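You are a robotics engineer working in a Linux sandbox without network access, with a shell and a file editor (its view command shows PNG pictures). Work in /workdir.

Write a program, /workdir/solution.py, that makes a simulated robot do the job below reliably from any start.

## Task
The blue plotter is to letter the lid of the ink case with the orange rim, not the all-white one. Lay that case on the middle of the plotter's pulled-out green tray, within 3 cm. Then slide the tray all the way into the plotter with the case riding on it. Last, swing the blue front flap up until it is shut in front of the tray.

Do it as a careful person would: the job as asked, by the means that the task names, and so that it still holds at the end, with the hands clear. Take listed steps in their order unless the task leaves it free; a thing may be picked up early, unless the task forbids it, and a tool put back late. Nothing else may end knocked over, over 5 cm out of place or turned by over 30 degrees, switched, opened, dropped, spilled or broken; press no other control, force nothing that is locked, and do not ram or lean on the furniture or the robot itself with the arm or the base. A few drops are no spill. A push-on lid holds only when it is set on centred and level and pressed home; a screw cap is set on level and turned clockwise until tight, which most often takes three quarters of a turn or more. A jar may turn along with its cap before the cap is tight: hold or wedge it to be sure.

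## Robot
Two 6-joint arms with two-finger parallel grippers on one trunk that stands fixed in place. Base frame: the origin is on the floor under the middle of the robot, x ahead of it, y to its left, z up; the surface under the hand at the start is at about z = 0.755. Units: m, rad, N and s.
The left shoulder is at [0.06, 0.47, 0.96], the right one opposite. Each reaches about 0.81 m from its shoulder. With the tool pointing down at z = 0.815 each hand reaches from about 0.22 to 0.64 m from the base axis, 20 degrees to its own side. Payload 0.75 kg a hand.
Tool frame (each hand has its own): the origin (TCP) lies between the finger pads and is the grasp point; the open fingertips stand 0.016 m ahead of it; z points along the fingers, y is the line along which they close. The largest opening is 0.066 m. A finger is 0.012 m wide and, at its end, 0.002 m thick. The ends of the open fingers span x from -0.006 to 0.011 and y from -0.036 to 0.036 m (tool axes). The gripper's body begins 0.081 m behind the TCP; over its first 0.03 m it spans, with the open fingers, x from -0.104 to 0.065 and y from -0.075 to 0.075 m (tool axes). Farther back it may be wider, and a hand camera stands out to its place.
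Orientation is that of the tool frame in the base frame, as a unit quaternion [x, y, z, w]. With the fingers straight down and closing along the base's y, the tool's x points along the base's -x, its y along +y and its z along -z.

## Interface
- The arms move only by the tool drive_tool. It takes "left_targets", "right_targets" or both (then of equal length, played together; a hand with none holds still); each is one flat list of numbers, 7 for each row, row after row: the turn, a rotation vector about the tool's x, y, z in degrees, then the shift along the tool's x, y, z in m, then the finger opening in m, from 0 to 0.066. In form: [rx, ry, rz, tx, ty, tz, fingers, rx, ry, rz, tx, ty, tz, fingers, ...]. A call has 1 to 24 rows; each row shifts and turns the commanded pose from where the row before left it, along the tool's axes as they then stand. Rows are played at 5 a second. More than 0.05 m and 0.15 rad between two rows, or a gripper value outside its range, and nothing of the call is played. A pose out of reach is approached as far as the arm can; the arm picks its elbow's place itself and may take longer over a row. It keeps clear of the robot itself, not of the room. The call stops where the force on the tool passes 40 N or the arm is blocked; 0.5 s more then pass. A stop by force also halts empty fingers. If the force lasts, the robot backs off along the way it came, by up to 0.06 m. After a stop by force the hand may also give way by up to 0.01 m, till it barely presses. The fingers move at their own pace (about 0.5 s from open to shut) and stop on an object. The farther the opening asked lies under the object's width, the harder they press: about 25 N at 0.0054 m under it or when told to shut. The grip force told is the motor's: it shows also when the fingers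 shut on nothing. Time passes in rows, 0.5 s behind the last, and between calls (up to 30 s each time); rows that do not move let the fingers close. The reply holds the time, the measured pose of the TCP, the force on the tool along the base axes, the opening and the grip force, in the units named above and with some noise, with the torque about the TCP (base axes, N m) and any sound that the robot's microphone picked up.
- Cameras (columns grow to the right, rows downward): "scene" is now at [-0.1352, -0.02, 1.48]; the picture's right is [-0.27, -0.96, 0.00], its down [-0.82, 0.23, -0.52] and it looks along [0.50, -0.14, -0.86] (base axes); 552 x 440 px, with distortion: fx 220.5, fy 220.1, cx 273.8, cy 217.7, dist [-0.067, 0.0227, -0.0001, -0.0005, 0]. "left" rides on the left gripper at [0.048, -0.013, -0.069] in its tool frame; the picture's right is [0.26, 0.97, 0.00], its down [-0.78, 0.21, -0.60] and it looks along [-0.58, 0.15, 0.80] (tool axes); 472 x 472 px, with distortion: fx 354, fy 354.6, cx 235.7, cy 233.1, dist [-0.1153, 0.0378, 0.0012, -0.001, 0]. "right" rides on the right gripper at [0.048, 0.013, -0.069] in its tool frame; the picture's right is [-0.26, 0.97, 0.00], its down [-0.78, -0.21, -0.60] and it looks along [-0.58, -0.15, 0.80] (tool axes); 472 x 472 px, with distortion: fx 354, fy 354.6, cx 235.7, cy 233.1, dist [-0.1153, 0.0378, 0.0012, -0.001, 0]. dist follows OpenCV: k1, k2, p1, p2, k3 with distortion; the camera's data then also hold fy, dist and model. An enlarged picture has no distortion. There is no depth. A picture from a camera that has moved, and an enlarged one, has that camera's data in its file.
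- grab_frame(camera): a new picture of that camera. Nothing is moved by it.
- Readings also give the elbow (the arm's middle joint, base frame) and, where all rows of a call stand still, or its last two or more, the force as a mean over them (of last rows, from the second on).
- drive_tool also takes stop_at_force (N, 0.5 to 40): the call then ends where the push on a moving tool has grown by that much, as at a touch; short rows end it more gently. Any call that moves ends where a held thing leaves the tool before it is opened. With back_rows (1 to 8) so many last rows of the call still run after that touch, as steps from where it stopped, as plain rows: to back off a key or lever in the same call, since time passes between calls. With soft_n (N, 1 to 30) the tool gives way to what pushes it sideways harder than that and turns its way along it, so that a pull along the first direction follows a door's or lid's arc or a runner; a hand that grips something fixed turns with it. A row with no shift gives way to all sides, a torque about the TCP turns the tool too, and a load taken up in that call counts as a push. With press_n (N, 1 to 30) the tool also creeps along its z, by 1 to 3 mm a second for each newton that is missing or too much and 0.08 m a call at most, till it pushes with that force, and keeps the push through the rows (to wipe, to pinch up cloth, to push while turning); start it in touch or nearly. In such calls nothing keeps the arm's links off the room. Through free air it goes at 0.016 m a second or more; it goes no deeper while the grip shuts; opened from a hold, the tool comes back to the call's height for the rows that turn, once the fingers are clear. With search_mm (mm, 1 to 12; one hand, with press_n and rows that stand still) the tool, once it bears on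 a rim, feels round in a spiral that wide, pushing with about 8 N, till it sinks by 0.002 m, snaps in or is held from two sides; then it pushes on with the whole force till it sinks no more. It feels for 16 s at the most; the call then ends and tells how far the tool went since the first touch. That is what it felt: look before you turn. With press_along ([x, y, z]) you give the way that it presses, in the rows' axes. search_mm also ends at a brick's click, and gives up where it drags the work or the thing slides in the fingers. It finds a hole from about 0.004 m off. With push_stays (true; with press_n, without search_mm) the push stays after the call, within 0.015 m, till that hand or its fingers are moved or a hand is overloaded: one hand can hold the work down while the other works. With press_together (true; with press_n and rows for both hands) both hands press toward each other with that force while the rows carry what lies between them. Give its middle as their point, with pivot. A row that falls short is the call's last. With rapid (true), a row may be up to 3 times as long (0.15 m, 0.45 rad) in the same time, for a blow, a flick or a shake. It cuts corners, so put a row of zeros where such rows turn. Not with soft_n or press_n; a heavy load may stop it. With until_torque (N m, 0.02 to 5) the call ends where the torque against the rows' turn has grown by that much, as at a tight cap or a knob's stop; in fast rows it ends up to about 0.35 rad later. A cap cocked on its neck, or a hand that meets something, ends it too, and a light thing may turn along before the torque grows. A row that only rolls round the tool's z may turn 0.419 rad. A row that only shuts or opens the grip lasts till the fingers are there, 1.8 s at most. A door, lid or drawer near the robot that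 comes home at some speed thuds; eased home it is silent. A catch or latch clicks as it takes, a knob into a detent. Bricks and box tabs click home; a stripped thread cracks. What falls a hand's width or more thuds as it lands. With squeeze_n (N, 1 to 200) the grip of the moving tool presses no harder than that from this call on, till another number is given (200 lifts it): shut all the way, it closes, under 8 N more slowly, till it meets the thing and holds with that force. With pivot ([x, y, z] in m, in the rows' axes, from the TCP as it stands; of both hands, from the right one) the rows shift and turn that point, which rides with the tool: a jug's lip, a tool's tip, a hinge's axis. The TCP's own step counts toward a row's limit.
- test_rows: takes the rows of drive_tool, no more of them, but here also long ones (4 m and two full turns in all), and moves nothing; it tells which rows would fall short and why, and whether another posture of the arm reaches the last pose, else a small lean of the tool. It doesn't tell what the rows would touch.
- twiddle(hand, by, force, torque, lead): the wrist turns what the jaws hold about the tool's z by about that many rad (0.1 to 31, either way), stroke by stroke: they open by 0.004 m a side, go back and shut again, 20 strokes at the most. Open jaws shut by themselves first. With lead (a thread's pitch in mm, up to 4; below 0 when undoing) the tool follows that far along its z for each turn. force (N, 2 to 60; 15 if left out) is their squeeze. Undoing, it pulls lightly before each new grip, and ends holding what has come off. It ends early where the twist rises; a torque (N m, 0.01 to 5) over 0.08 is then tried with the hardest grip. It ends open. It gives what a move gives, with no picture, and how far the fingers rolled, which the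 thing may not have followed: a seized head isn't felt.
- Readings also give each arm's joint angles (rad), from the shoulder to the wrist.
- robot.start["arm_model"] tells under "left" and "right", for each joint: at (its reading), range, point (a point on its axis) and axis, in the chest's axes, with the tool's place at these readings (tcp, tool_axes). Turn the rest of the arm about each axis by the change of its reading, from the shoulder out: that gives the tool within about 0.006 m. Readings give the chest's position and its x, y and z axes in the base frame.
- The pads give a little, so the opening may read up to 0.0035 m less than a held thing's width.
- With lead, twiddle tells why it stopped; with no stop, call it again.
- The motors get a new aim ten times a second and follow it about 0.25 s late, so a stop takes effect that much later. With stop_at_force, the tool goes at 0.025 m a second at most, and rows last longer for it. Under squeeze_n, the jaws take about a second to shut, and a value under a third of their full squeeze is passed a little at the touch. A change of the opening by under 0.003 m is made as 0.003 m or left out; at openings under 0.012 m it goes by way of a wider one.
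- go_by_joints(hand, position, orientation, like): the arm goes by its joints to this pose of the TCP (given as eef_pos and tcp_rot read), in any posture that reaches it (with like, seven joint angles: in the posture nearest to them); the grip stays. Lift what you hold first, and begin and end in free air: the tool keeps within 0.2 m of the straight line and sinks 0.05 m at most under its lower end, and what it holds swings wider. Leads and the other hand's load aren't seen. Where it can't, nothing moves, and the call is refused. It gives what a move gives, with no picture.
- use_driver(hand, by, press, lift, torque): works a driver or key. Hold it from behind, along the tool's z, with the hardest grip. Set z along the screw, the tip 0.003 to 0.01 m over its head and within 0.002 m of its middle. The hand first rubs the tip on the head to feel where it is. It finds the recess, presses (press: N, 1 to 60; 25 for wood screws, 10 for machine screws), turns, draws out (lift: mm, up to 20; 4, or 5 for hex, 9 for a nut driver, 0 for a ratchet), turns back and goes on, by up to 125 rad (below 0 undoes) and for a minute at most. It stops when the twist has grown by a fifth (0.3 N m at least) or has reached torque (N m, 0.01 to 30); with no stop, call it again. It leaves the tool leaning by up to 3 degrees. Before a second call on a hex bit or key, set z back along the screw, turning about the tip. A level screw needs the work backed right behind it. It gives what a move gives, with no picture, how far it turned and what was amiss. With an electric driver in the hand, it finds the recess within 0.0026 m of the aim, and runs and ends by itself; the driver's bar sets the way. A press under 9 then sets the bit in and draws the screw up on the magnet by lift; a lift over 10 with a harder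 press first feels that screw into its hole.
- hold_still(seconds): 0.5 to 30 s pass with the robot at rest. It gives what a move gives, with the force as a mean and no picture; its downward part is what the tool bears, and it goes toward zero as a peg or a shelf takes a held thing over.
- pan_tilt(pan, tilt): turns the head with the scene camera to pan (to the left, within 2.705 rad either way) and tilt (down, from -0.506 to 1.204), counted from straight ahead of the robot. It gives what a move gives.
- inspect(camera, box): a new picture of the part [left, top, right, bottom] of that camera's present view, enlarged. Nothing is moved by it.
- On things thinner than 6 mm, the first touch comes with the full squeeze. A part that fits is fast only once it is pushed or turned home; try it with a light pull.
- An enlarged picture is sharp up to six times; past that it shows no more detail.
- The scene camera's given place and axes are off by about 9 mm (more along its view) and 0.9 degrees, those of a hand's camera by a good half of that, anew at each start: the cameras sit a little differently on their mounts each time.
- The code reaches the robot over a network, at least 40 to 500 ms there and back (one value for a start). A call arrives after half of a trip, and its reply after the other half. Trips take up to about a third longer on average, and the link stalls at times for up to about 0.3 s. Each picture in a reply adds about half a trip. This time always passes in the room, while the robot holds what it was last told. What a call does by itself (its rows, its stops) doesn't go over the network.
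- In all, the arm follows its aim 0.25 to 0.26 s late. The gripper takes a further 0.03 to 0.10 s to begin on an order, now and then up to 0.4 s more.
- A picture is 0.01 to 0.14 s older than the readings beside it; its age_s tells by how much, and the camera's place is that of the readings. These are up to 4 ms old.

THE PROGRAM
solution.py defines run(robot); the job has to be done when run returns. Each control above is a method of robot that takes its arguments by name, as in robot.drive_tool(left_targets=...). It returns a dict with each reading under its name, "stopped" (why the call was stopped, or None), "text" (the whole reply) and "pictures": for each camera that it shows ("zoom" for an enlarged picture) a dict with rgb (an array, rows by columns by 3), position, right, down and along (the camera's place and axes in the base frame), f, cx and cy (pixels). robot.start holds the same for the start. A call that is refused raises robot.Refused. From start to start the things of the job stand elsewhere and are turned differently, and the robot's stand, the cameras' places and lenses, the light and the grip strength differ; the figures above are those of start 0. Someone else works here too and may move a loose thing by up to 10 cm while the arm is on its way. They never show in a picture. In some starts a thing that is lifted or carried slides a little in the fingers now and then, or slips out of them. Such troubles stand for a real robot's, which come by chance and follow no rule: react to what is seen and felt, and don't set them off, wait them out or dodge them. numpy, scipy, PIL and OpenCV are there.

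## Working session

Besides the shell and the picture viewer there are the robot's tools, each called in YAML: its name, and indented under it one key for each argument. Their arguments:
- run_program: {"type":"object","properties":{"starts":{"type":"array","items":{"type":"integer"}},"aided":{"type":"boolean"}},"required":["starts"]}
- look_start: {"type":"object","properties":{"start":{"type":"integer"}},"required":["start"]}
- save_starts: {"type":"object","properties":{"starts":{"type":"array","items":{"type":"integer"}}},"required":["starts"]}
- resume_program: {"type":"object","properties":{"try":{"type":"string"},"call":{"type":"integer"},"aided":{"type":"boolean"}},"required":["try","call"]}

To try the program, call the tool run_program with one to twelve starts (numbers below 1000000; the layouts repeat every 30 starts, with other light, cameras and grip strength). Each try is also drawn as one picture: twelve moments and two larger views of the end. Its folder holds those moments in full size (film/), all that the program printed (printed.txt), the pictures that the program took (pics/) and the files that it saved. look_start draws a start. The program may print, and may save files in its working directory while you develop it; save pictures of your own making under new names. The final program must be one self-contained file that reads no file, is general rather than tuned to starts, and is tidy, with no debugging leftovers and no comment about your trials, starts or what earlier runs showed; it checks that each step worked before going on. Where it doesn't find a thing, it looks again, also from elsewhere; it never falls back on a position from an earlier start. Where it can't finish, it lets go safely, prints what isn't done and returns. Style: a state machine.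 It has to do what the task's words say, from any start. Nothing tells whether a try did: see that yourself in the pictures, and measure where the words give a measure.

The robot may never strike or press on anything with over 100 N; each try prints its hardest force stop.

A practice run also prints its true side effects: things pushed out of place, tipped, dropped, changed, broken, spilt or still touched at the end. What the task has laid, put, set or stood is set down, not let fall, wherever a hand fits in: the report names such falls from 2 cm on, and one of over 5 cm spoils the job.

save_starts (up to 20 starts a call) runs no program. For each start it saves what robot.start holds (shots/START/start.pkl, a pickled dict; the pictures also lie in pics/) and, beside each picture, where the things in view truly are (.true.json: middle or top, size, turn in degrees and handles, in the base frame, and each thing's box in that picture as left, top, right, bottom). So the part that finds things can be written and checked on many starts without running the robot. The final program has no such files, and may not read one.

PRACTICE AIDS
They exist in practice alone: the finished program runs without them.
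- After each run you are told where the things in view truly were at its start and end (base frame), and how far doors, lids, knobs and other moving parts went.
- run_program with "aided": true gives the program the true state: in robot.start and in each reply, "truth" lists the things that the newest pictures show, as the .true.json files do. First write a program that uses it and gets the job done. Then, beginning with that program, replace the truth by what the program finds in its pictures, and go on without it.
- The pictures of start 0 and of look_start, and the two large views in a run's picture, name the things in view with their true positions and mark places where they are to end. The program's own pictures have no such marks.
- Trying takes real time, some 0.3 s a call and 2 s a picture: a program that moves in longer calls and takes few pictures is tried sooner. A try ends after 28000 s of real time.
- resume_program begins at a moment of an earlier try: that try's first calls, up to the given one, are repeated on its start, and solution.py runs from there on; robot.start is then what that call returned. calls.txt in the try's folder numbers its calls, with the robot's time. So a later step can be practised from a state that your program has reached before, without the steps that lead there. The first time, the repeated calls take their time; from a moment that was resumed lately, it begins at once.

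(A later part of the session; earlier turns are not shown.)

```bash
cd /workdir && ls && wc -l src/*.py && cat src/a_head.py src/b_arm.py
```

```text
__pycache__
an1.py
an2.py
an3.py
build.sh
devlib.py
e1.py
e2.py
fcal.py
fing.py
kin.py
lg.sh
matfit.py
mont.py
mount.pkl
pics
prog.py
rims.pkl
runs
shots
solution.py
src
start0
summ.py
summ.txt
summ2.py
t1.py
t10.py
t2.py
t3.py
t4.py
t5.py
t6.py
t7.py
t8.py
t9.py
util.py
v
  272 src/a_head.py
  251 src/b_arm.py
  330 src/c_vision.py
  216 src/d_plan.py
   60 src/dev.py
  441 src/e_job.py
 1570 total
"""Lay the orange-rimmed ink case on the plotter's tray, slide the tray in, shut the flap.

Places are kept in the plotter's frame: its origin lies on the floor under the middle of the
pulled-out tray, x points into the plotter, y to the left of it and z up. Poses are 4 x 4
matrices, and most helpers also take stacks of them. A case's frame lies in the middle of its lid,
with x along its length.
"""
import enum
import itertools
from collections import Counter, namedtuple

import cv2
import numpy as np
from scipy.ndimage import map_coordinates
from scipy.optimize import least_squares, minimize
from scipy.spatial.transform import Rotation

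DEG = np.pi / 180
INWARD, DOWN = np.array([1.0, 0.0, 0.0]), np.array([0.0, 0.0, -1.0])

# The plotter and the ink cases (m).
TABLE_Z = 0.755
TABLE_FRONT, TABLE_RIGHT, TABLE_LEFT = -0.24, -0.29, 0.76
TRAY_Z, TRAY_THICK = 0.787, 0.006
TRAY_HALF = np.array([0.0712, 0.120])
TRAY_TRAVEL = 0.135
HANDLE_X, HANDLE_Z = -0.076, 0.795
HINGE_X, HINGE_Z = 0.048, 0.771
FLAP_LENGTH, FLAP_HALF_WIDTH = 0.088, 0.197
FLAP_Z, UNDER_FLAP_Z = 0.777, 0.766
CASE_SIZE = np.array([0.078, 0.052, 0.019])
LABEL_SIZE = np.array([0.0654, 0.041])

# The arms. The joint that never moves is left out of all joint vectors.
HANDS = ("left", "right")
SIDE = {"left": 1, "right": -1}
UPPER_ARM, UPPER_BEND, FOREARM, HAND_LENGTH = np.hypot(0.3, 0.06), np.arctan2(0.06, 0.3), 0.3, 0.2
JOINT_LOW = np.array([-3.054, -1.815, 0.035, -3.054, -1.832, -3.054])
JOINT_HIGH = np.array([3.054, 1.221, 3.106, 3.054, 2.199, 3.054])
OPEN = 0.066
LOWER_TIP = np.array([0.009, 0.0, 0.015])
UPPER_TIP = np.array([-0.0015, 0.0, 0.015])
PINCH = np.array([0.003, 0.0, 0.007])


class Setback(Exception):
    """A step did not work; the state machine decides what to try next."""


# ---------------------------------------------------------------- poses

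def shift(x, y, z):
    x, y, z = np.broadcast_arrays(x, y, z)
    out = np.tile(np.eye(4), x.shape + (1, 1))
    out[..., :3, 3] = np.stack([x, y, z], -1)
    return out


def turn(axis, angle):
    i, j = {"x": (1, 2), "y": (2, 0), "z": (0, 1)}[axis]
    out = np.tile(np.eye(4), np.shape(angle) + (1, 1))
    out[..., i, i] = out[..., j, j] = np.cos(angle)
    out[..., j, i] = np.sin(angle)
    out[..., i, j] = -np.sin(angle)
    return out


def make_pose(position, rotation):
    out = shift(*position)
    out[:3, :3] = rotation
    return out


def twist(vector):
    """The pose that shifts by vector[:3] and turns by the rotation vector vector[3:]."""
    return make_pose(vector[:3], Rotation.from_rotvec(vector[3:]).as_matrix())


def step_between(start, end):
    """The shift and rotation vector that lead from start to end, in start's axes."""
    change = inverse(start) @ end
    return np.r_[place(change), Rotation.from_matrix(change[:3, :3]).as_rotvec()]


def inverse(pose):
    return np.linalg.inv(pose)


def place(pose):
    return pose[..., :3, 3]


def heading(pose):
    return np.arctan2(pose[..., 1, 0], pose[..., 0, 0])


def slope(pose):
    """The angle between the pose's z and the vertical."""
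    return np.arccos(np.clip(pose[..., 2, 2], -1, 1))


def levelled(pose, height):
    return shift(pose[0, 3], pose[1, 3], height) @ turn("z", heading(pose))


def transform(pose, points):
    return np.asarray(points) @ np.swapaxes(pose[..., :3, :3], -1, -2) + place(pose)[..., None, :]


def leaning(bearing, tilt):
    """The tool's turn with the fingers tilted from straight down toward the bearing."""
    return turn("z", bearing) @ turn("y", np.pi - tilt)


def straight_line(start, end, count):
    """count poses from just after start up to end."""
    step = step_between(start, end)
    return np.array([start @ twist(step * k / count) for k in range(1, count + 1)])


def combinations(*choices):
    """Every combination of the choices, as one array for each of them."""
    return np.array(list(itertools.product(*choices)), float).T


def wrap(angle):
    return (angle + np.pi) % (2 * np.pi) - np.pi


# ---------------------------------------------------------------- kinematics

def shoulder(hand):
    return np.array([0.06, 0.47 * SIDE[hand], 0.96])


def link_poses(hand, joints):
    """The elbow's, the wrist's and the tool's pose in the base frame."""
    waist, lift, bend, roll, pitch, spin = np.moveaxis(joints, -1, 0)
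    sign = -SIDE[hand]
    elbow = (shift(*shoulder(hand)) @ turn("z", sign * waist) @ turn("y", lift + UPPER_BEND)
             @ shift(0, 0, UPPER_ARM))
    wrist = elbow @ turn("y", bend - UPPER_BEND) @ shift(0, 0, FOREARM)
    tool = (wrist @ turn("z", sign * roll) @ turn("y", pitch) @ turn("z", sign * spin)
            @ shift(0, 0, HAND_LENGTH))
    return elbow, wrist, tool


def solve_joints(hand, tool):
    """Joints with the elbow up and the wrist bent forward; a pose too far gives a straight arm."""
    reach = place(tool) - HAND_LENGTH * tool[..., :3, 2] - shoulder(hand)
    cosine = ((reach ** 2).sum(-1) - UPPER_ARM ** 2 - FOREARM ** 2) / (2 * UPPER_ARM * FOREARM)
    bend = np.arccos(np.clip(cosine, -1, 1))
    waist = np.arctan2(reach[..., 1], reach[..., 0])
    lift = (np.arctan2(np.hypot(reach[..., 0], reach[..., 1]), reach[..., 2])
            - np.arctan2(FOREARM * np.sin(bend), UPPER_ARM + FOREARM * np.cos(bend)))
    rest = turn("y", -lift - bend) @ turn("z", -waist) @ tool
    roll = np.arctan2(rest[..., 1, 2], rest[..., 0, 2])
    spin = np.arctan2(rest[..., 2, 1], -rest[..., 2, 0])
    sign = -SIDE[hand]
    return np.stack([sign * waist, lift - UPPER_BEND, bend + UPPER_BEND,
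                     sign * roll, slope(rest), sign * spin], -1)


def posture_margins(joints):
    """Room to the joints' ends, a straight arm and a straight wrist: 0 is none, 1 is ample."""
    to_ends = np.minimum(joints - JOINT_LOW, JOINT_HIGH - joints).min(-1)
    return np.stack([(to_ends - 0.05) / 0.25,
                     (joints[..., 2] - UPPER_BEND - 0.25) / 0.35,
                     (joints[..., 4] - 0.22) / 0.3], -1)


def arm_spheres(hand, joints):
    """Centres (base frame) and radii of spheres that cover the arm from shoulder to gripper."""
    elbow, wrist, tool = link_poses(hand, joints)
    upper = transform(elbow, [[0, 0, -d] for d in (0.24, 0.18, 0.12, 0.06, 0.0)])
    fore = transform(wrist, [[0, 0, -d] for d in (0.24, 0.18, 0.12, 0.06, 0.0)])
    hand_part = transform(tool, [[0, 0, -0.16], [0, 0, -0.12]])
    radii = np.array([0.03, 0.03, 0.035, 0.06, 0.055, 0.045, 0.04, 0.04, 0.04, 0.045, 0.045, 0.04])
    return np.concatenate([upper, fore, hand_part], -2), radii


def gripper_spheres(opening):
    """Centres (tool frame) and radii for the gripper; the radii allow for errors of the pose."""
    rows = [(x, y, -0.081, 0.008) for x in (-0.03, 0.03) for y in (-0.075, -0.04, 0, 0.04, 0.075)]
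    rows += [(x, y, z, 0.008) for y in (-0.024, 0, 0.024)
             for x, z in ((0.065, -0.078), (0.065, -0.105), (-0.06, -0.085), (-0.104, -0.095),
                          (-0.115, -0.125))]
    for side in (-1, 1):
        for z, thick, xs in ((0.0, 0.009, (-0.006, 0.011)), (-0.02, 0.018, (-0.012, 0.016)),
                             (-0.05, 0.032, (-0.022, 0.022))):
            rows += [(x, side * (opening / 2 + thick), z, 0.0) for x in xs]
    rows = np.array(rows)
    return rows[:, :3], rows[:, 3]


def fingertips(opening):
    return np.array([tip + [0, side * (opening / 2 + 0.002), 0]
                     for tip in (LOWER_TIP, UPPER_TIP) for side in (-1, 1)])


# ---------------------------------------------------------------- the surroundings

def box_distance(points, low, high):
    outside = np.maximum(np.subtract(low, points), np.subtract(points, high))
    return np.linalg.norm(np.maximum(outside, 0), axis=-1) + np.minimum(outside.max(-1), 0)


class Room:
    """Where the plotter stands, and what the arms have to keep off."""

    # The wall, and the credenza's back part on either side of the plotter, where things stand.
    KEEP_OUT = (((0.29, -2.0, 0.0), (2.0, 2.0, 3.0)),
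                ((0.08, 0.26, 0.0), (0.3, 0.9, 0.96)),
                ((0.04, 0.50, 0.0), (0.3, 0.9, 1.10)),
                ((0.16, -0.8, 0.0), (0.3, -0.27, 3.0)))
    PULLED_OUT = (((HINGE_X - FLAP_LENGTH, -FLAP_HALF_WIDTH, 0), (0.05, FLAP_HALF_WIDTH, FLAP_Z)),
                  ((*-TRAY_HALF, 0), (*TRAY_HALF, TRAY_Z)),
                  ((HANDLE_X - 0.004, -0.033, 0), (HANDLE_X + 0.012, 0.033, 0.804)))
    PLATFORM = ((-0.26, -0.6, 0.0), (0.17, 0.6, 0.835))

    def __init__(self, plotter):
        self.plotter = plotter
        self.tray_out = True
        self.white_case = None

    def plotter_distance(self, points):
        body = box_distance(points, (0.05, -0.26, 0.0), (0.23, 0.26, 0.923))
        bevel = (points[..., 2] - 0.867 - (points[..., 0] - 0.05)) / np.sqrt(2)
        slot = box_distance(points, (-1.0, -0.19, 0.0), (0.12, 0.19, 0.865))
        return np.max([body, bevel, -slot], 0)

    def low_things(self):
        """Boxes, each with its frame, for the open flap, the tray, its handle and the white case."""
        boxes = [(np.eye(4), *box) for box in self.PULLED_OUT] if self.tray_out else []
        if self.white_case is not None:
            half_x, half_y = CASE_SIZE[:2] / 2 + 0.005
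            boxes.append((levelled(self.white_case, 0), (-half_x, -half_y, 0),
                          (half_x, half_y, TABLE_Z + CASE_SIZE[2])))
        return boxes

    def things_distance(self, points):
        """The distance to what stands on or by the credenza."""
        distances = [self.plotter_distance(points)] + [box_distance(points, *box) for box in self.KEEP_OUT]
        distances += [box_distance(transform(inverse(frame), points), low, high)
                      for frame, low, high in self.low_things()]
        return np.min(distances, 0)

    def robot_distance(self, points, hand):
        """The distance of points (base frame) to the robot's platform and the arm's foot."""
        foot = np.maximum(np.linalg.norm(points[..., :2] - shoulder(hand)[:2], axis=-1) - 0.085,
                          points[..., 2] - 0.98)
        return np.minimum(box_distance(points, *self.PLATFORM), foot)

    def clearance(self, hand, joints, tool, opening):
        """The least gap between the arm with its gripper (fingertips apart) and anything fixed."""
        links, link_radii = arm_spheres(hand, joints)
        grip, grip_radii = gripper_spheres(opening)
        points = np.concatenate([transform(inverse(self.plotter), links), transform(tool, grip)], -2)
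        radii = np.r_[link_radii, grip_radii]
        gaps = self.things_distance(points) - radii
        solid = radii > 0
        gaps[..., solid] = np.minimum(gaps[..., solid], points[..., solid, 2] - TABLE_Z - radii[solid])
        free_end = transform(self.plotter, points[..., 3:, :])
        return np.minimum(gaps.min(-1), (self.robot_distance(free_end, hand) - radii[3:]).min(-1))

    def top_under(self, points, reach):
        """The height of the highest low thing within reach of each point, seen from above."""
        top = np.full(points.shape[:-1], TABLE_Z)
        for frame, low, high in self.low_things():
            near = box_distance(transform(inverse(frame), points)[..., :2], low[:2], high[:2]) < reach
            top = np.where(near, np.maximum(top, high[2]), top)
        return top


# ---------------------------------------------------------------- one arm

class Arm:
    """Moves one arm. It allows for the joints' friction and for the error of its readings."""

    def __init__(self, robot, hand, room):
        self.robot, self.hand, self.room = robot, hand, room
        self.other = None
        self.surveyed = self.clicked = False
        self.take_readings(robot.start)
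        self.command, self.command_joints = self.reading, self.joints
        self.grip = OPEN
        self.finger_views = [View(robot.start["pictures"][hand])]
        self.mount = inverse(self.reading) @ self.finger_views[0].pose
        self.mount_error = np.zeros(3)
        self.place_error = np.zeros(3)
        self.turn_error = np.eye(4)
        # How far each joint trails its command when it rises and when it falls.
        self.trail = {1: np.array([0.004, 0.010, 0.008, 0.006, 0.006, 0.005]),
                      -1: np.array([-0.004, -0.028, -0.004, -0.006, -0.008, -0.005])}

    def take_readings(self, reply):
        rotation = Rotation.from_quat(reply[self.hand + "_tcp_rot"]).as_matrix()
        self.reading = make_pose(reply[self.hand + "_eef_pos"], rotation)
        self.joints = np.delete(reply[self.hand + "_joint angles"], 2)
        self.opening = reply[self.hand + "_opening"]
        self.force = np.array(reply[self.hand + "_contact_force"])

    # Readings and true poses.

    def true_pose(self, reading):
        return shift(*self.place_error) @ inverse(self.room.plotter) @ reading @ self.turn_error

    @property
    def tool(self):
        return self.true_pose(self.reading)

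    @property
    def tip(self):
        return transform(self.tool, [UPPER_TIP])[0]

    def correct(self, tool):
        """Takes tool as the true pose that goes with the present reading."""
        read = inverse(self.room.plotter) @ self.reading
        self.place_error = place(tool) - place(read)
        self.turn_error = make_pose((0, 0, 0), read[:3, :3].T @ tool[:3, :3])

    def joints_for(self, tool):
        reading = self.room.plotter @ shift(*-self.place_error) @ tool @ inverse(self.turn_error)
        return solve_joints(self.hand, reading)

    def tool_at(self, joints):
        return self.true_pose(link_poses(self.hand, joints)[2])

    def outline(self, joints=None):
        """A few spheres (base frame) that cover the whole arm."""
        joints = self.joints if joints is None else joints
        centres, radii = arm_spheres(self.hand, joints)
        gripper = transform(link_poses(self.hand, joints)[2],
                            [[0, 0.04, -0.07], [0, -0.04, -0.07], [-0.075, 0, -0.11], [0, 0, -0.025]])
        return np.concatenate([centres, gripper], -2), np.r_[radii, 0.05, 0.05, 0.045, 0.05]

    # Planning.

    def strain(self, tool, opening=OPEN):
        """What each pose costs: 0 if it is easy, more near a limit, infinite if it can't be taken."""
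        joints = self.joints_for(tool)
        margins = posture_margins(joints)
        gap = np.full(margins.shape[:-1], -1.0)
        usable = margins.min(-1) > 0
        if usable.any():
            gap[usable] = self.room.clearance(self.hand, joints[usable], tool[usable], opening)
        margins = np.concatenate([margins, gap[..., None] / 0.02], -1)
        cost = (np.maximum(1 - margins, 0) ** 2).sum(-1)
        return np.where(margins.min(-1) > 0, cost, np.inf)

    def path_strain(self, tools, opening=OPEN):
        """The cost of the worst pose on each path; infinite if the joints would jump on it."""
        jump = np.abs(np.diff(self.joints_for(tools), axis=-2)).max((-1, -2))
        return np.where(jump < 1.0, self.strain(tools, opening).max(-1), np.inf)

    def route(self, goal):
        """Joints on a way to the goal joints that is clear, over raised points if need be."""
        def raised(joints, height):
            reading = link_poses(self.hand, joints)[2]
            back = self.room.plotter[:3, 0] * -0.25 * height
            lifted = solve_joints(self.hand, shift(back[0], back[1], height) @ reading)
            lifted[2] = max(lifted[2], UPPER_BEND + 0.3)
            if np.abs(lifted - joints).max() > 1.2 or lifted[4] < 0.2:
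                lifted[3:] = joints[3:]
            return lifted

        def gaps(joints):
            tool = self.tool_at(joints)
            tips = transform(tool, fingertips(self.grip))
            tip_gap = np.minimum(self.room.things_distance(tips), tips[..., 2] - TABLE_Z - 0.025)
            (own, own_radii), (other, other_radii) = self.outline(joints), self.other.outline()
            apart = np.linalg.norm(own[:, :, None] - other, axis=-1) - own_radii[:, None] - other_radii
            return np.min([self.room.clearance(self.hand, joints, tool, self.grip), tip_gap.min(-1),
                           apart.min((1, 2)) - 0.02], 0)

        start_gap, goal_gap = gaps(np.array([self.joints, goal]))
        best_gap, best = -np.inf, None
        for heights in sorted(itertools.product((0, 0.05, 0.12, 0.22), repeat=2), key=sum):
            corners = [self.joints, raised(self.joints, heights[0]) if heights[0] else self.joints,
                       raised(goal, heights[1]) if heights[1] else goal, goal]
            path = np.concatenate([self.joint_line(a, b) for a, b in zip(corners, corners[1:])
                                   if a is not b])
            points = place(self.tool_at(path))
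            from_start = np.linalg.norm(points - place(self.tool), axis=-1)
            to_goal = np.linalg.norm(points - points[-1], axis=-1)
            wanted = np.minimum(np.minimum(start_gap + 0.15 * from_start, goal_gap + 0.15 * to_goal),
                                0.03) - 0.004
            spare = (gaps(path) - wanted).min()
            if spare >= 0:
                return path
            if spare > best_gap:
                best_gap, best = spare, path
        if best_gap < -0.02:
            raise Setback("the %s arm has no clear way" % self.hand)
        return best

    def joint_line(self, start, end):
        fine = np.linspace(start, end, 13)
        travel = np.linalg.norm(np.diff(place(link_poses(self.hand, fine)[2]), axis=0), axis=1).sum()
        count = int(np.ceil(max(travel / 0.028, np.abs(end - start).max() / 0.11, 1)))
        return np.linspace(start, end, count + 1)[1:]

    # Moving.

    def play(self, commands, **options):
        """Plays the commanded poses as rows. Returns why the arm was stopped, or None."""
        rows, poses, last = [], [], self.command
        for goal in commands:
            step = step_between(last, goal)
            count = int(np.ceil(max(np.linalg.norm(step[:3]) / 0.045, np.linalg.norm(step[3:]) / 0.14, 1)))
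            for pose in straight_line(last, goal, count):
                step = step_between(last, pose)
                rows.append([*np.degrees(step[3:]), *step[:3], self.grip])
                poses.append(pose)
                last = pose
        for part in np.array_split(np.arange(len(rows)), -(-len(rows) // 24)):
            targets = [float(value) for index in part for value in rows[index]]
            reply = self.robot.drive_tool(**{self.hand + "_targets": targets}, **options)
            self.take_readings(reply)
            self.clicked |= any(line.startswith("heard") and "click" in line
                                for line in reply["text"].splitlines())
            if reply["stopped"]:
                self.command, self.command_joints = self.reading, self.joints
                return reply["stopped"]
            self.command = poses[part[-1]]
        return None

    def follow(self, path, free=True, **options):
        """Goes through the joint vectors, leading each joint by as much as it will trail."""
        lead = self.command_joints - self.joints
        extreme, way, commands = self.joints.copy(), np.zeros(6), []
        for joints in path:
            moved = np.abs(joints - extreme) > 0.002
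            way = np.where(moved, np.sign(joints - extreme), way)
            extreme = np.where(moved, joints, extreme)
            commands.append(joints + np.select([way > 0, way < 0], [self.trail[1], self.trail[-1]], lead))
        commands = np.clip(commands, JOINT_LOW + 0.01, JOINT_HIGH - 0.01)
        commands[:, 2] = np.maximum(commands[:, 2], UPPER_BEND + 0.12)
        stopped = self.play(link_poses(self.hand, commands)[2], **options)
        if stopped:
            return stopped
        self.command_joints = commands[-1]
        if free:
            seen = np.clip(self.command_joints - self.joints, -0.06, 0.06)
            for sign, trail in self.trail.items():
                trail[way == sign] += 0.6 * (seen - trail)[way == sign]
        return None

    def go(self, path):
        """Follows a path through free air."""
        stopped = self.follow(path)
        if stopped:
            raise Setback("the %s arm was stopped: %s" % (self.hand, stopped))
        if np.linalg.norm(place(self.tool_at(path[-1]) - self.tool)) > 0.035:
            raise Setback("the %s arm fell short of its goal" % self.hand)

    def line_to(self, tool, step=0.015):
        change = step_between(self.tool, tool)
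        count = int(np.ceil(max(np.linalg.norm(change[:3]) / step, np.linalg.norm(change[3:]) / 0.08, 1)))
        return self.checked(straight_line(self.tool, tool, count))

    def checked(self, tools):
        """The joints for a row of poses that begins at the present one."""
        path = self.joints_for(tools)
        if np.abs(np.diff(np.vstack([self.joints, path]), axis=0)).max() > 0.8:
            raise Setback("the %s arm can't follow that line" % self.hand)
        return path

    def travel(self, tool):
        self.go(self.route(self.joints_for(tool)))

    def fold(self):
        """Draws the hand up to the shoulder; this needs no knowledge of the room."""
        waist = -SIDE[self.hand] * self.joints[0]
        reading = shift(*shoulder(self.hand)) @ turn("z", waist) @ shift(0.18, 0, 0.14) @ leaning(0, 0)
        self.go(self.joint_line(self.joints, solve_joints(self.hand, reading)))

    def move(self, tool, step=0.015):
        self.go(self.line_to(tool, step))

    def settle(self, tool, within=0.002):
        """Moves in a straight line and then trims the rest of the error away."""
        for _ in range(4):
            if np.linalg.norm(place(tool - self.tool)) <= within:
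                return
            self.move(tool)

    def press(self, tool, way, firmness, reach):
        """Goes to the tool's pose and feels its way on in small steps, each adding a few newtons.

        It has met something at a click, at a force stop, or when the hand has stood for firmness
        steps. Gives the command's lead over the hand by then, or None if nothing is within reach.
        """
        stopped = self.follow(self.line_to(tool, 0.006), free=False)
        beyond = standing = 0
        while not stopped and not self.clicked and standing < firmness:
            if place(self.tool - tool) @ way > reach:
                return None
            before, beyond = self.tool, beyond + 0.003
            stopped = self.follow(self.joints_for(shift(*beyond * way) @ tool[None]), free=False)
            standing = standing + 1 if place(self.tool - before) @ way < 0.0012 else 0
        return beyond - place(self.tool - tool) @ way

    def set_grip(self, opening):
        self.grip = opening
        self.play([self.command] * 3)

    # Looking.

    @property
    def camera(self):
        """The hand camera's true pose in the tool frame."""
        return shift(*self.mount_error) @ self.mount

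    def look(self):
        """A picture from the hand, placed in the plotter's frame. Open fingers fix its mount."""
        view = View(self.robot.grab_frame(camera=self.hand)["pictures"][self.hand])
        self.reading = view.pose @ inverse(self.mount)
        if self.opening > OPEN - 0.001 and len(self.finger_views) < 5 and self.tool[2, 3] > 0.83:
            self.finger_views.append(view)
            self.mount_error = locate_camera(self.finger_views, self.mount)
        view.pose = self.tool @ self.camera
        return view
```

```bash
cd /workdir && cat src/e_job.py
```

```text
# ---------------------------------------------------------------- the job

class State(enum.Enum):
    FIND_PLOTTER = enum.auto()
    FIND_CASE = enum.auto()
    APPROACH = enum.auto()
    DRAG = enum.auto()
    GRASP = enum.auto()
    CARRY = enum.auto()
    SET_DOWN = enum.auto()
    CHECK_CASE = enum.auto()
    PUSH_TRAY = enum.auto()
    LIFT_FLAP = enum.auto()
    LATCH_FLAP = enum.auto()
    DONE = enum.auto()


class Job:
    """The state machine. A state's method gives the next state, or raises a Setback."""

    STEPS = ("the case is not on the tray", "the tray is not in the plotter", "the flap is not shut")
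    MOST_VISITS = 20
    MOST_SETBACKS = 6

    def __init__(self, robot):
        self.robot = robot
        self.room = Room(np.eye(4))
        left, right = Arm(robot, "left", self.room), Arm(robot, "right", self.room)
        left.other, right.other = right, left
        self.arm = right
        self.rest = {}
        self.scene_frame = np.eye(4)
        self.case = self.plan = self.in_hand = self.stance = None
        self.steps_done = 0

    def run(self):
        # For each state: its method, and the state that follows a setback in it.
        machine = {State.FIND_PLOTTER: (self.find_plotter, State.FIND_PLOTTER),
                   State.FIND_CASE: (self.find_case, State.FIND_CASE),
                   State.APPROACH: (self.approach, State.FIND_CASE),
                   State.DRAG: (self.drag, State.FIND_CASE),
                   State.GRASP: (self.grasp, State.FIND_CASE),
                   State.CARRY: (self.carry, State.FIND_CASE),
                   State.SET_DOWN: (self.set_down, State.FIND_CASE),
                   State.CHECK_CASE: (self.check_case, State.FIND_CASE),
                   State.PUSH_TRAY: (self.push_tray, State.PUSH_TRAY),
                   State.LIFT_FLAP: (self.lift_flap, State.LIFT_FLAP),
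                   State.LATCH_FLAP: (self.latch_flap, State.LIFT_FLAP)}
        state, visits, setbacks = State.FIND_PLOTTER, Counter(), Counter()
        while state is not State.DONE:
            method, fallback = machine[state]
            visits[state] += 1
            if visits[state] > self.MOST_VISITS or setbacks[state] >= self.MOST_SETBACKS:
                break
            try:
                state = method()
            except (Setback, self.robot.Refused) as setback:
                print("%s: %s" % (state.name, setback))
                setbacks[state] += 1
                self.safely(self.back_off)
                state = fallback
        if self.rest:
            self.safely(self.park)
        print("Not done: %s." % "; ".join(self.STEPS[self.steps_done:])
              if self.steps_done < len(self.STEPS) else "Done.")

    def safely(self, action):
        try:
            action()
        except (Setback, self.robot.Refused) as setback:
            print("While getting clear: %s" % setback)

    # Shared moves and looks.

    @property
    def arms(self):
        return [self.arm, self.arm.other]

    def park(self, *arms):
        for arm in arms or self.arms:
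            if np.abs(arm.joints - self.rest[arm.hand]).max() > 0.15:
                arm.go(arm.route(self.rest[arm.hand]))

    def call_up(self, arm):
        """Makes this arm the working one, with the other out of its way."""
        self.park(arm.other)
        self.arm = arm

    def back_off(self):
        """Sets down what the working hand holds, and draws the hand away from the work."""
        arm = self.arm
        if self.in_hand is not None:
            if self.holds_case():
                self.lower_case(arm.tool)
            self.case, self.in_hand = arm.tool @ self.in_hand, None
            arm.set_grip(OPEN)
        if self.rest and arm.tool[2, 3] < 0.87:
            ways = np.array([arm.tool @ shift(0, 0, -back) for back in (0.07, 0.04)]
                            + [shift(-0.03, 0, 0.05) @ arm.tool])
            arm.follow(arm.line_to(ways[np.isfinite(arm.strain(ways, arm.grip)).argmax()]), free=False)

    def lid_height(self, case):
        """How high the lid of a case lies that rests at this place."""
        x, y, _ = np.abs(place(case))
        if x < TRAY_HALF[0] and y < TRAY_HALF[1]:
            return TRAY_Z + CASE_SIZE[2]
        on_flap = x < FLAP_LENGTH - HINGE_X and y < FLAP_HALF_WIDTH
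        return (FLAP_Z if on_flap else TABLE_Z) + CASE_SIZE[2]

    def zoom(self, points):
        """An enlarged scene picture that holds the points; None if they are out of its view."""
        pixels = self.scene.project(points)
        low, high = np.maximum(pixels.min(0), 0), np.minimum(pixels.max(0), self.scene.size - 1)
        if (high - low).min() < 20:
            return None
        half = np.minimum(max((high - low).max(), 80), self.scene.size - 2) / 2
        middle = np.clip((low + high) / 2, half, self.scene.size - 1 - half)
        box = [int(value) for value in (*(middle - half), *(middle + half))]
        return View(self.robot.inspect(camera="scene", box=box)["pictures"]["zoom"], self.scene_frame)

    def look_from(self, arm, tool):
        self.call_up(arm)
        if len(arm.finger_views) < 2:
            arm.look()
        arm.grip = OPEN
        arm.travel(tool)
        return arm.look()

    def sight_tray(self, view):
        """Corrects the working arm's pose, and the view's, by the tray's outline in the view."""
        arm = self.arm
        spread = np.array([0.008, 0.008, 0.006] if arm.surveyed else [0.025, 0.025, 0.008])
        correction = fit_tray(view, place(arm.tool), np.r_[spread, [4 * DEG] * 3],
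                              finger_mask(view, arm.camera, arm.opening))
        if correction is not None:
            arm.correct(correction @ arm.tool)
            view.pose = correction @ view.pose
        return correction is not None

    def survey(self, arms):
        """Looks at the whole tray with one of the arms, and gives that view."""
        for arm, tool in viewpoints(arms, (0, 0, TRAY_Z), 3):
            view = self.look_from(arm, tool)
            if self.sight_tray(view):
                arm.surveyed = True
                return view
        raise Setback("no hand camera makes out the tray")

    def sight_case(self, view):
        """Finds the resting case in a hand's view. Lying flat, it tells the hand's lean and height."""
        case = find_orange_case(view, self.lid_height, (0.012, 0.12))
        if case is None:
            return False
        flat = levelled(case, self.lid_height(case))
        if slope(case) < 11 * DEG and abs(case[2, 3] - flat[2, 3]) < 0.02:
            tool = flat @ inverse(case) @ self.arm.tool
            unmoved = shift(*place(self.arm.tool - tool)[:2], 0)
            self.arm.correct(unmoved @ tool)
            case = unmoved @ flat
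        if self.case is not None and np.cos(heading(case) - heading(self.case)) < 0:
            case = case @ turn("z", np.pi)
        self.case = case
        return True

    def sight_white_case(self):
        """Looks over the front of the credenza for the white case, so as to keep off it."""
        known = [] if self.room.white_case is None else [place(self.room.white_case)]
        for spot in known + [(-0.15, y, TABLE_Z) for y in (-0.19, 0.0, 0.19)]:
            for arm, tool in viewpoints([self.arm], spot, 1):
                case = find_white_case(self.look_from(arm, tool))
                if case is not None:
                    self.room.white_case = case
                    return

    def close_in(self, hover):
        """Brings the open hand to hover, a pose in the case's frame, by looking and trimming."""
        for _ in range(3):
            self.arm.settle(self.case @ hover, 0.003)
            expected = self.case
            if not self.sight_case(self.arm.look()) or np.linalg.norm(place(self.case - expected)) > 0.02:
                raise Setback("the case is not where it was")
            miss = step_between(self.case @ hover, self.arm.tool)
            if abs(miss[1]) < 0.003 and np.linalg.norm(miss[:3]) < 0.008:
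                return

    def holds_case(self):
        return abs(self.arm.opening - CASE_SIZE[1]) < 0.007

    def check_hold(self):
        """Makes sure that the case is still in the fingers, and sees how it sits there."""
        arm = self.arm
        if not self.holds_case():
            raise Setback("the case is out of the fingers")
        expected = arm.tool @ self.in_hand
        seen = find_orange_case(arm.look(), lambda case: expected[2, 3], (0.01, 0.3))
        if seen is not None and np.linalg.norm(place(seen - expected)) < 0.045:
            if np.cos(heading(seen) - heading(expected)) < 0:
                seen = seen @ turn("z", np.pi)
            self.in_hand = inverse(arm.tool) @ seen

    def depth_of_load(self, tool):
        """How far the held case and the fingertips reach down from the tool's origin."""
        points = np.vstack([transform(self.in_hand, box_corners(*CASE_SIZE[:2] / 2, [-CASE_SIZE[2]])),
                            fingertips(CASE_SIZE[1])])
        return tool[2, 3] - transform(tool, points)[:, 2].min()

    def lower_case(self, tool):
        """Sinks through the tool's pose until the held case rests on what is under it."""
        arm = self.arm
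        height = self.lid_height(tool @ self.in_hand) - CASE_SIZE[2] + self.depth_of_load(tool)
        arm.press(shift(0, 0, height + 0.004 - tool[2, 3]) @ tool, DOWN, firmness=2, reach=0.035)

    def feel_table(self, lean, x, y):
        """Touches the table with the shut fingertips to learn their true height."""
        arm = self.arm
        touch = shift(x, y, TABLE_Z) @ lean @ shift(*-LOWER_TIP)
        arm.move(shift(0, 0, 0.024) @ touch)
        if arm.press(shift(0, 0, 0.009) @ touch, DOWN, firmness=2, reach=0.03) is None:
            raise Setback("the table is not where it should be")
        arm.correct(shift(0, 0, TABLE_Z - transform(arm.tool, [LOWER_TIP])[0, 2]) @ arm.tool)

    # The states.

    def find_plotter(self):
        self.scene_frame = np.eye(4)
        plotter = spot_plotter(View(self.robot.start["pictures"]["scene"]))
        for pan in (0.0, 0.8, -0.8, 1.6, -1.6):
            if plotter is None:
                self.robot.pan_tilt(pan=pan, tilt=0.85)
                plotter = spot_plotter(View(self.robot.grab_frame(camera="scene")["pictures"]["scene"]))
        if plotter is None:
            for arm in self.arms:
                arm.fold()
            raise Setback("the plotter is not in sight")
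        self.room.plotter = plotter

        eye = place(View(self.robot.start["pictures"]["scene"]).pose)
        sight = transform(plotter, [[-0.08, 0.05, TABLE_Z]])[0] - eye
        self.robot.pan_tilt(pan=float(np.arctan2(sight[1], sight[0])),
                            tilt=float(np.arctan2(-sight[2], np.hypot(*sight[:2]))))
        self.rest = {arm.hand: resting_joints(arm, eye) for arm in self.arms}
        self.park(*sorted(self.arms, key=lambda arm: np.abs(arm.joints - self.rest[arm.hand])[0]))

        picture = self.robot.grab_frame(camera="scene")["pictures"]["scene"]
        clearer = spot_plotter(View(picture))
        self.scene_frame = inverse(plotter if clearer is None else clearer)
        self.scene = View(picture, self.scene_frame)
        view = self.zoom(box_corners(0.12, 0.17, [TRAY_Z]))
        correction = view and fit_tray(view, (0, 0, TRAY_Z),
                                       np.array([0.03, 0.03, 0.006, DEG, DEG, 5 * DEG]))
        if correction is not None:
            self.scene_frame = correction @ self.scene_frame
            self.scene = View(picture, self.scene_frame)
        self.room.plotter = levelled(inverse(self.scene_frame) @ shift(0, 0, TRAY_Z), 0)
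        return State.FIND_CASE

    def find_case(self):
        if self.case is not None and self.seek_by_hand(place(self.case)):
            return State.APPROACH
        self.park()
        found = None
        for y in (0.22, -0.2, 0.0, 0.42):
            view = self.zoom(box_corners(0.17, 0.15, [TABLE_Z]) + (-0.1, y, 0.02))
            if view is not None:
                found = find_orange_case(view, self.lid_height, (0.004, 0.05)) if found is None else found
                if self.room.white_case is None:
                    self.room.white_case = find_white_case(view)
            if found is not None and (y < 0 or self.room.white_case is not None):
                break
        if found is not None:
            self.case = levelled(found, self.lid_height(found))
            return State.APPROACH
        for x, y in ((-0.14, 0.22), (-0.1, 0.05), (-0.12, 0.38), (-0.14, -0.16), (0.0, 0.1)):
            if self.seek_by_hand((x, y, TABLE_Z)):
                return State.APPROACH
        raise Setback("the case with the orange rim is not in sight")

    def seek_by_hand(self, spot):
        for arm, tool in viewpoints(self.arms, spot, 2):
            if self.sight_case(self.look_from(arm, tool)):
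                return True
        return False

    def approach(self):
        self.plan = plan = plan_next_move(self.arms, self.case)
        if plan is None:
            raise Setback("no hand reaches the case")
        arm = plan.arm
        self.call_up(arm)
        if not arm.surveyed and viewpoints([arm], (0, 0, TRAY_Z), 1):
            self.survey([arm])
        expected = self.case
        if not self.sight_case(self.look_from(arm, expected @ plan.lookout)):
            raise Setback("the case is not where it was")
        change = step_between(expected, self.case)
        if np.linalg.norm(change[:3]) > 0.025 or np.linalg.norm(change[3:]) > 12 * DEG:
            return State.APPROACH
        return State.DRAG if isinstance(plan, Drag) else State.GRASP

    def drag(self):
        arm = self.arm
        self.close_in(self.plan.stroke[0])
        _, first, last, away = self.case @ self.plan.stroke
        arm.set_grip(DRAG_OPENING)
        if arm.press(shift(0, 0, 0.003) @ first, DOWN, firmness=2, reach=0.01) is None:
            raise Setback("the fingertips missed the lid")
        pressed = shift(0, 0, arm.tool[2, 3] - first[2, 3] - 0.005)
        stopped = arm.follow(arm.checked(pressed @ straight_line(first, last, 15)), free=False)
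        if stopped:
            raise Setback("the arm was stopped: %s" % stopped)
        arm.follow(arm.line_to(away), free=False)
        self.case = last @ inverse(first) @ self.case
        arm.grip = OPEN
        arm.move(self.case @ self.plan.lookout)
        return State.APPROACH if self.sight_case(arm.look()) else State.FIND_CASE

    def grasp(self):
        arm, plan = self.arm, self.plan
        self.close_in(plan.grasp @ APPROACH[1])
        arm.follow(arm.line_to(self.case @ plan.grasp, 0.008), free=False)
        self.sight_case(arm.look())
        miss = step_between(self.case @ plan.grasp, arm.tool)
        if abs(miss[1]) > 0.012 or abs(miss[0]) > 0.018 or miss[2] < -0.009:
            raise Setback("the fingers did not get round the case")
        self.in_hand = inverse(plan.hold)
        arm.set_grip(0.0)
        if not self.holds_case():
            raise Setback("the fingers missed the case")
        return State.CARRY

    def carry(self):
        arm = self.arm
        start = drawn_in(arm, arm.tool @ self.in_hand) if slope(self.case) < DEG else self.case
        lifted = levelled(start, start[2, 3] + 0.018)
        arm.move(lifted @ inverse(self.in_hand), 0.008)
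        self.check_hold()
        cost, path = best_carry(arm, lifted, self.plan.goal, self.in_hand)
        if not np.isfinite(cost):
            cost, path = best_carry(arm, lifted, self.plan.goal, inverse(self.plan.hold))
        arm.move(path[0])
        arm.go(arm.checked(path))
        self.check_hold()
        return State.SET_DOWN

    def set_down(self):
        arm, goal = self.arm, self.plan.goal
        level = goal @ inverse(self.in_hand)
        for share in (1, 0.5, 0):
            tool = arm.tool @ twist(np.r_[0, 0, 0, share * step_between(arm.tool, level)[3:]])
            x, y, _ = place(goal - tool @ self.in_hand)
            tool = shift(x, y, goal[2, 3] - CASE_SIZE[2] + self.depth_of_load(tool) - tool[2, 3]) @ tool
            if np.isfinite(arm.strain(tool[None], CASE_SIZE[1])[0]):
                break
        arm.settle(shift(0, 0, 0.014) @ tool, 0.004)
        self.lower_case(tool)
        if not self.holds_case():
            raise Setback("the case is out of the fingers")
        self.case, self.in_hand = arm.tool @ self.in_hand, None
        arm.set_grip(OPEN)
        released = arm.tool
        arm.follow(arm.checked(np.concatenate([straight_line(released, released @ APPROACH[1], 4),
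                                               straight_line(*released @ APPROACH[1::-1], 3)])), free=False)
        if goal[2, 3] > TRAY_Z:
            return State.CHECK_CASE
        return State.APPROACH if self.sight_case(arm.look()) else State.FIND_CASE

    def check_case(self):
        view = self.survey(self.arms)
        case = find_orange_case(view, self.lid_height, (0.005, 0.1))
        if case is None:
            raise Setback("the case is not to be seen on the tray")
        if np.hypot(*place(case)[:2]) > 0.02 or slope(case) > 12 * DEG:
            self.sight_case(view)
            return State.APPROACH
        self.steps_done = 1
        return State.PUSH_TRAY

    def push_tray(self):
        if self.stance is None:
            self.sight_white_case()
            self.stance = plan_stance(self.arms)
        if self.stance is None:
            raise Setback("no hand reaches the tray's handle")
        arm, (first, last) = self.stance[:2]
        self.call_up(arm)
        if not arm.surveyed:
            self.survey([arm])
        arm.grip = 0.0
        arm.travel(tip_at(first, HANDLE_X - 0.045, 0, 0.83))
        self.feel_table(leaning(np.arctan2(first[1, 2], first[0, 2]), 42 * DEG), HANDLE_X - 0.035, 0)
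        arm.move(tip_at(first, HANDLE_X - 0.035, 0, HANDLE_Z))
        arm.settle(tip_at(first, HANDLE_X - 0.02, 0, HANDLE_Z))
        end = HANDLE_X + TRAY_TRAVEL
        lead = arm.press(tip_at(last, end - 0.012, 0, HANDLE_Z), INWARD, firmness=3, reach=0.034)
        short = end - arm.tip[0]
        arm.follow(arm.line_to(tip_at(last, -0.07, 0, 0.83)), free=False)
        if lead is None or abs(short) > 0.022:
            raise Setback("the tray did not come to its end stop")
        arm.correct(shift(short, 0, 0) @ arm.tool)
        self.room.tray_out = False
        self.steps_done = 2
        return State.LIFT_FLAP

    def lift_flap(self):
        arm, _, lean, y = self.stance
        edge = HINGE_X - FLAP_LENGTH
        arm.grip, arm.clicked = 0.0, False
        arm.travel(tip_at(lean, edge - 0.04, y, 0.81))
        self.feel_table(lean, edge - 0.03, y)
        arm.settle(tip_at(lean, edge - 0.018, y, UNDER_FLAP_Z), 0.0015)
        if arm.press(tip_at(lean, edge - 0.003, y, UNDER_FLAP_Z), INWARD, firmness=2, reach=0.02) is not None:
            arm.correct(shift(edge + 0.004 - arm.tip[0], 0, 0) @ arm.tool)
        arm.follow(arm.checked(on_flap(lean, y, 0.077, np.linspace(0, 55, 14) * DEG)), free=False)
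        arm.follow(arm.line_to(on_flap(lean, y, 0.08, 42 * DEG), 0.008), free=False)
        arm.settle(on_flap(lean, y, 0.075, 45 * DEG), 0.003)
        if shows_tray(arm.look()):
            raise Setback("the flap did not come up")
        return State.LATCH_FLAP

    def latch_flap(self):
        arm, _, lean, y = self.stance
        arc = on_flap(lean, y, 0.075, np.linspace(48, 88, 12) * DEG)
        lead = None
        if not arm.follow(arm.checked(arc[:-1]), free=False):
            lead = arm.press(arc[-1], INWARD, firmness=16, reach=0.012)
        # The joints' friction counts toward the force stop, so a stiff catch needs a brisker push.
        for extra in (0.006, 0.012):
            if lead is not None and not arm.clicked:
                arm.press(arc[-1], INWARD, firmness=1, reach=0.012)
                arm.follow(arm.joints_for(shift(lead + extra, 0, 0) @ arm.tool[None]), free=False)
        arm.follow(arm.line_to(tip_at(lean, -0.06, y, 0.85)), free=False)
        if not arm.clicked:
            raise Setback("the flap did not click shut")
        self.steps_done = 3
        return State.DONE


def run(robot):
    Job(robot).run()
```

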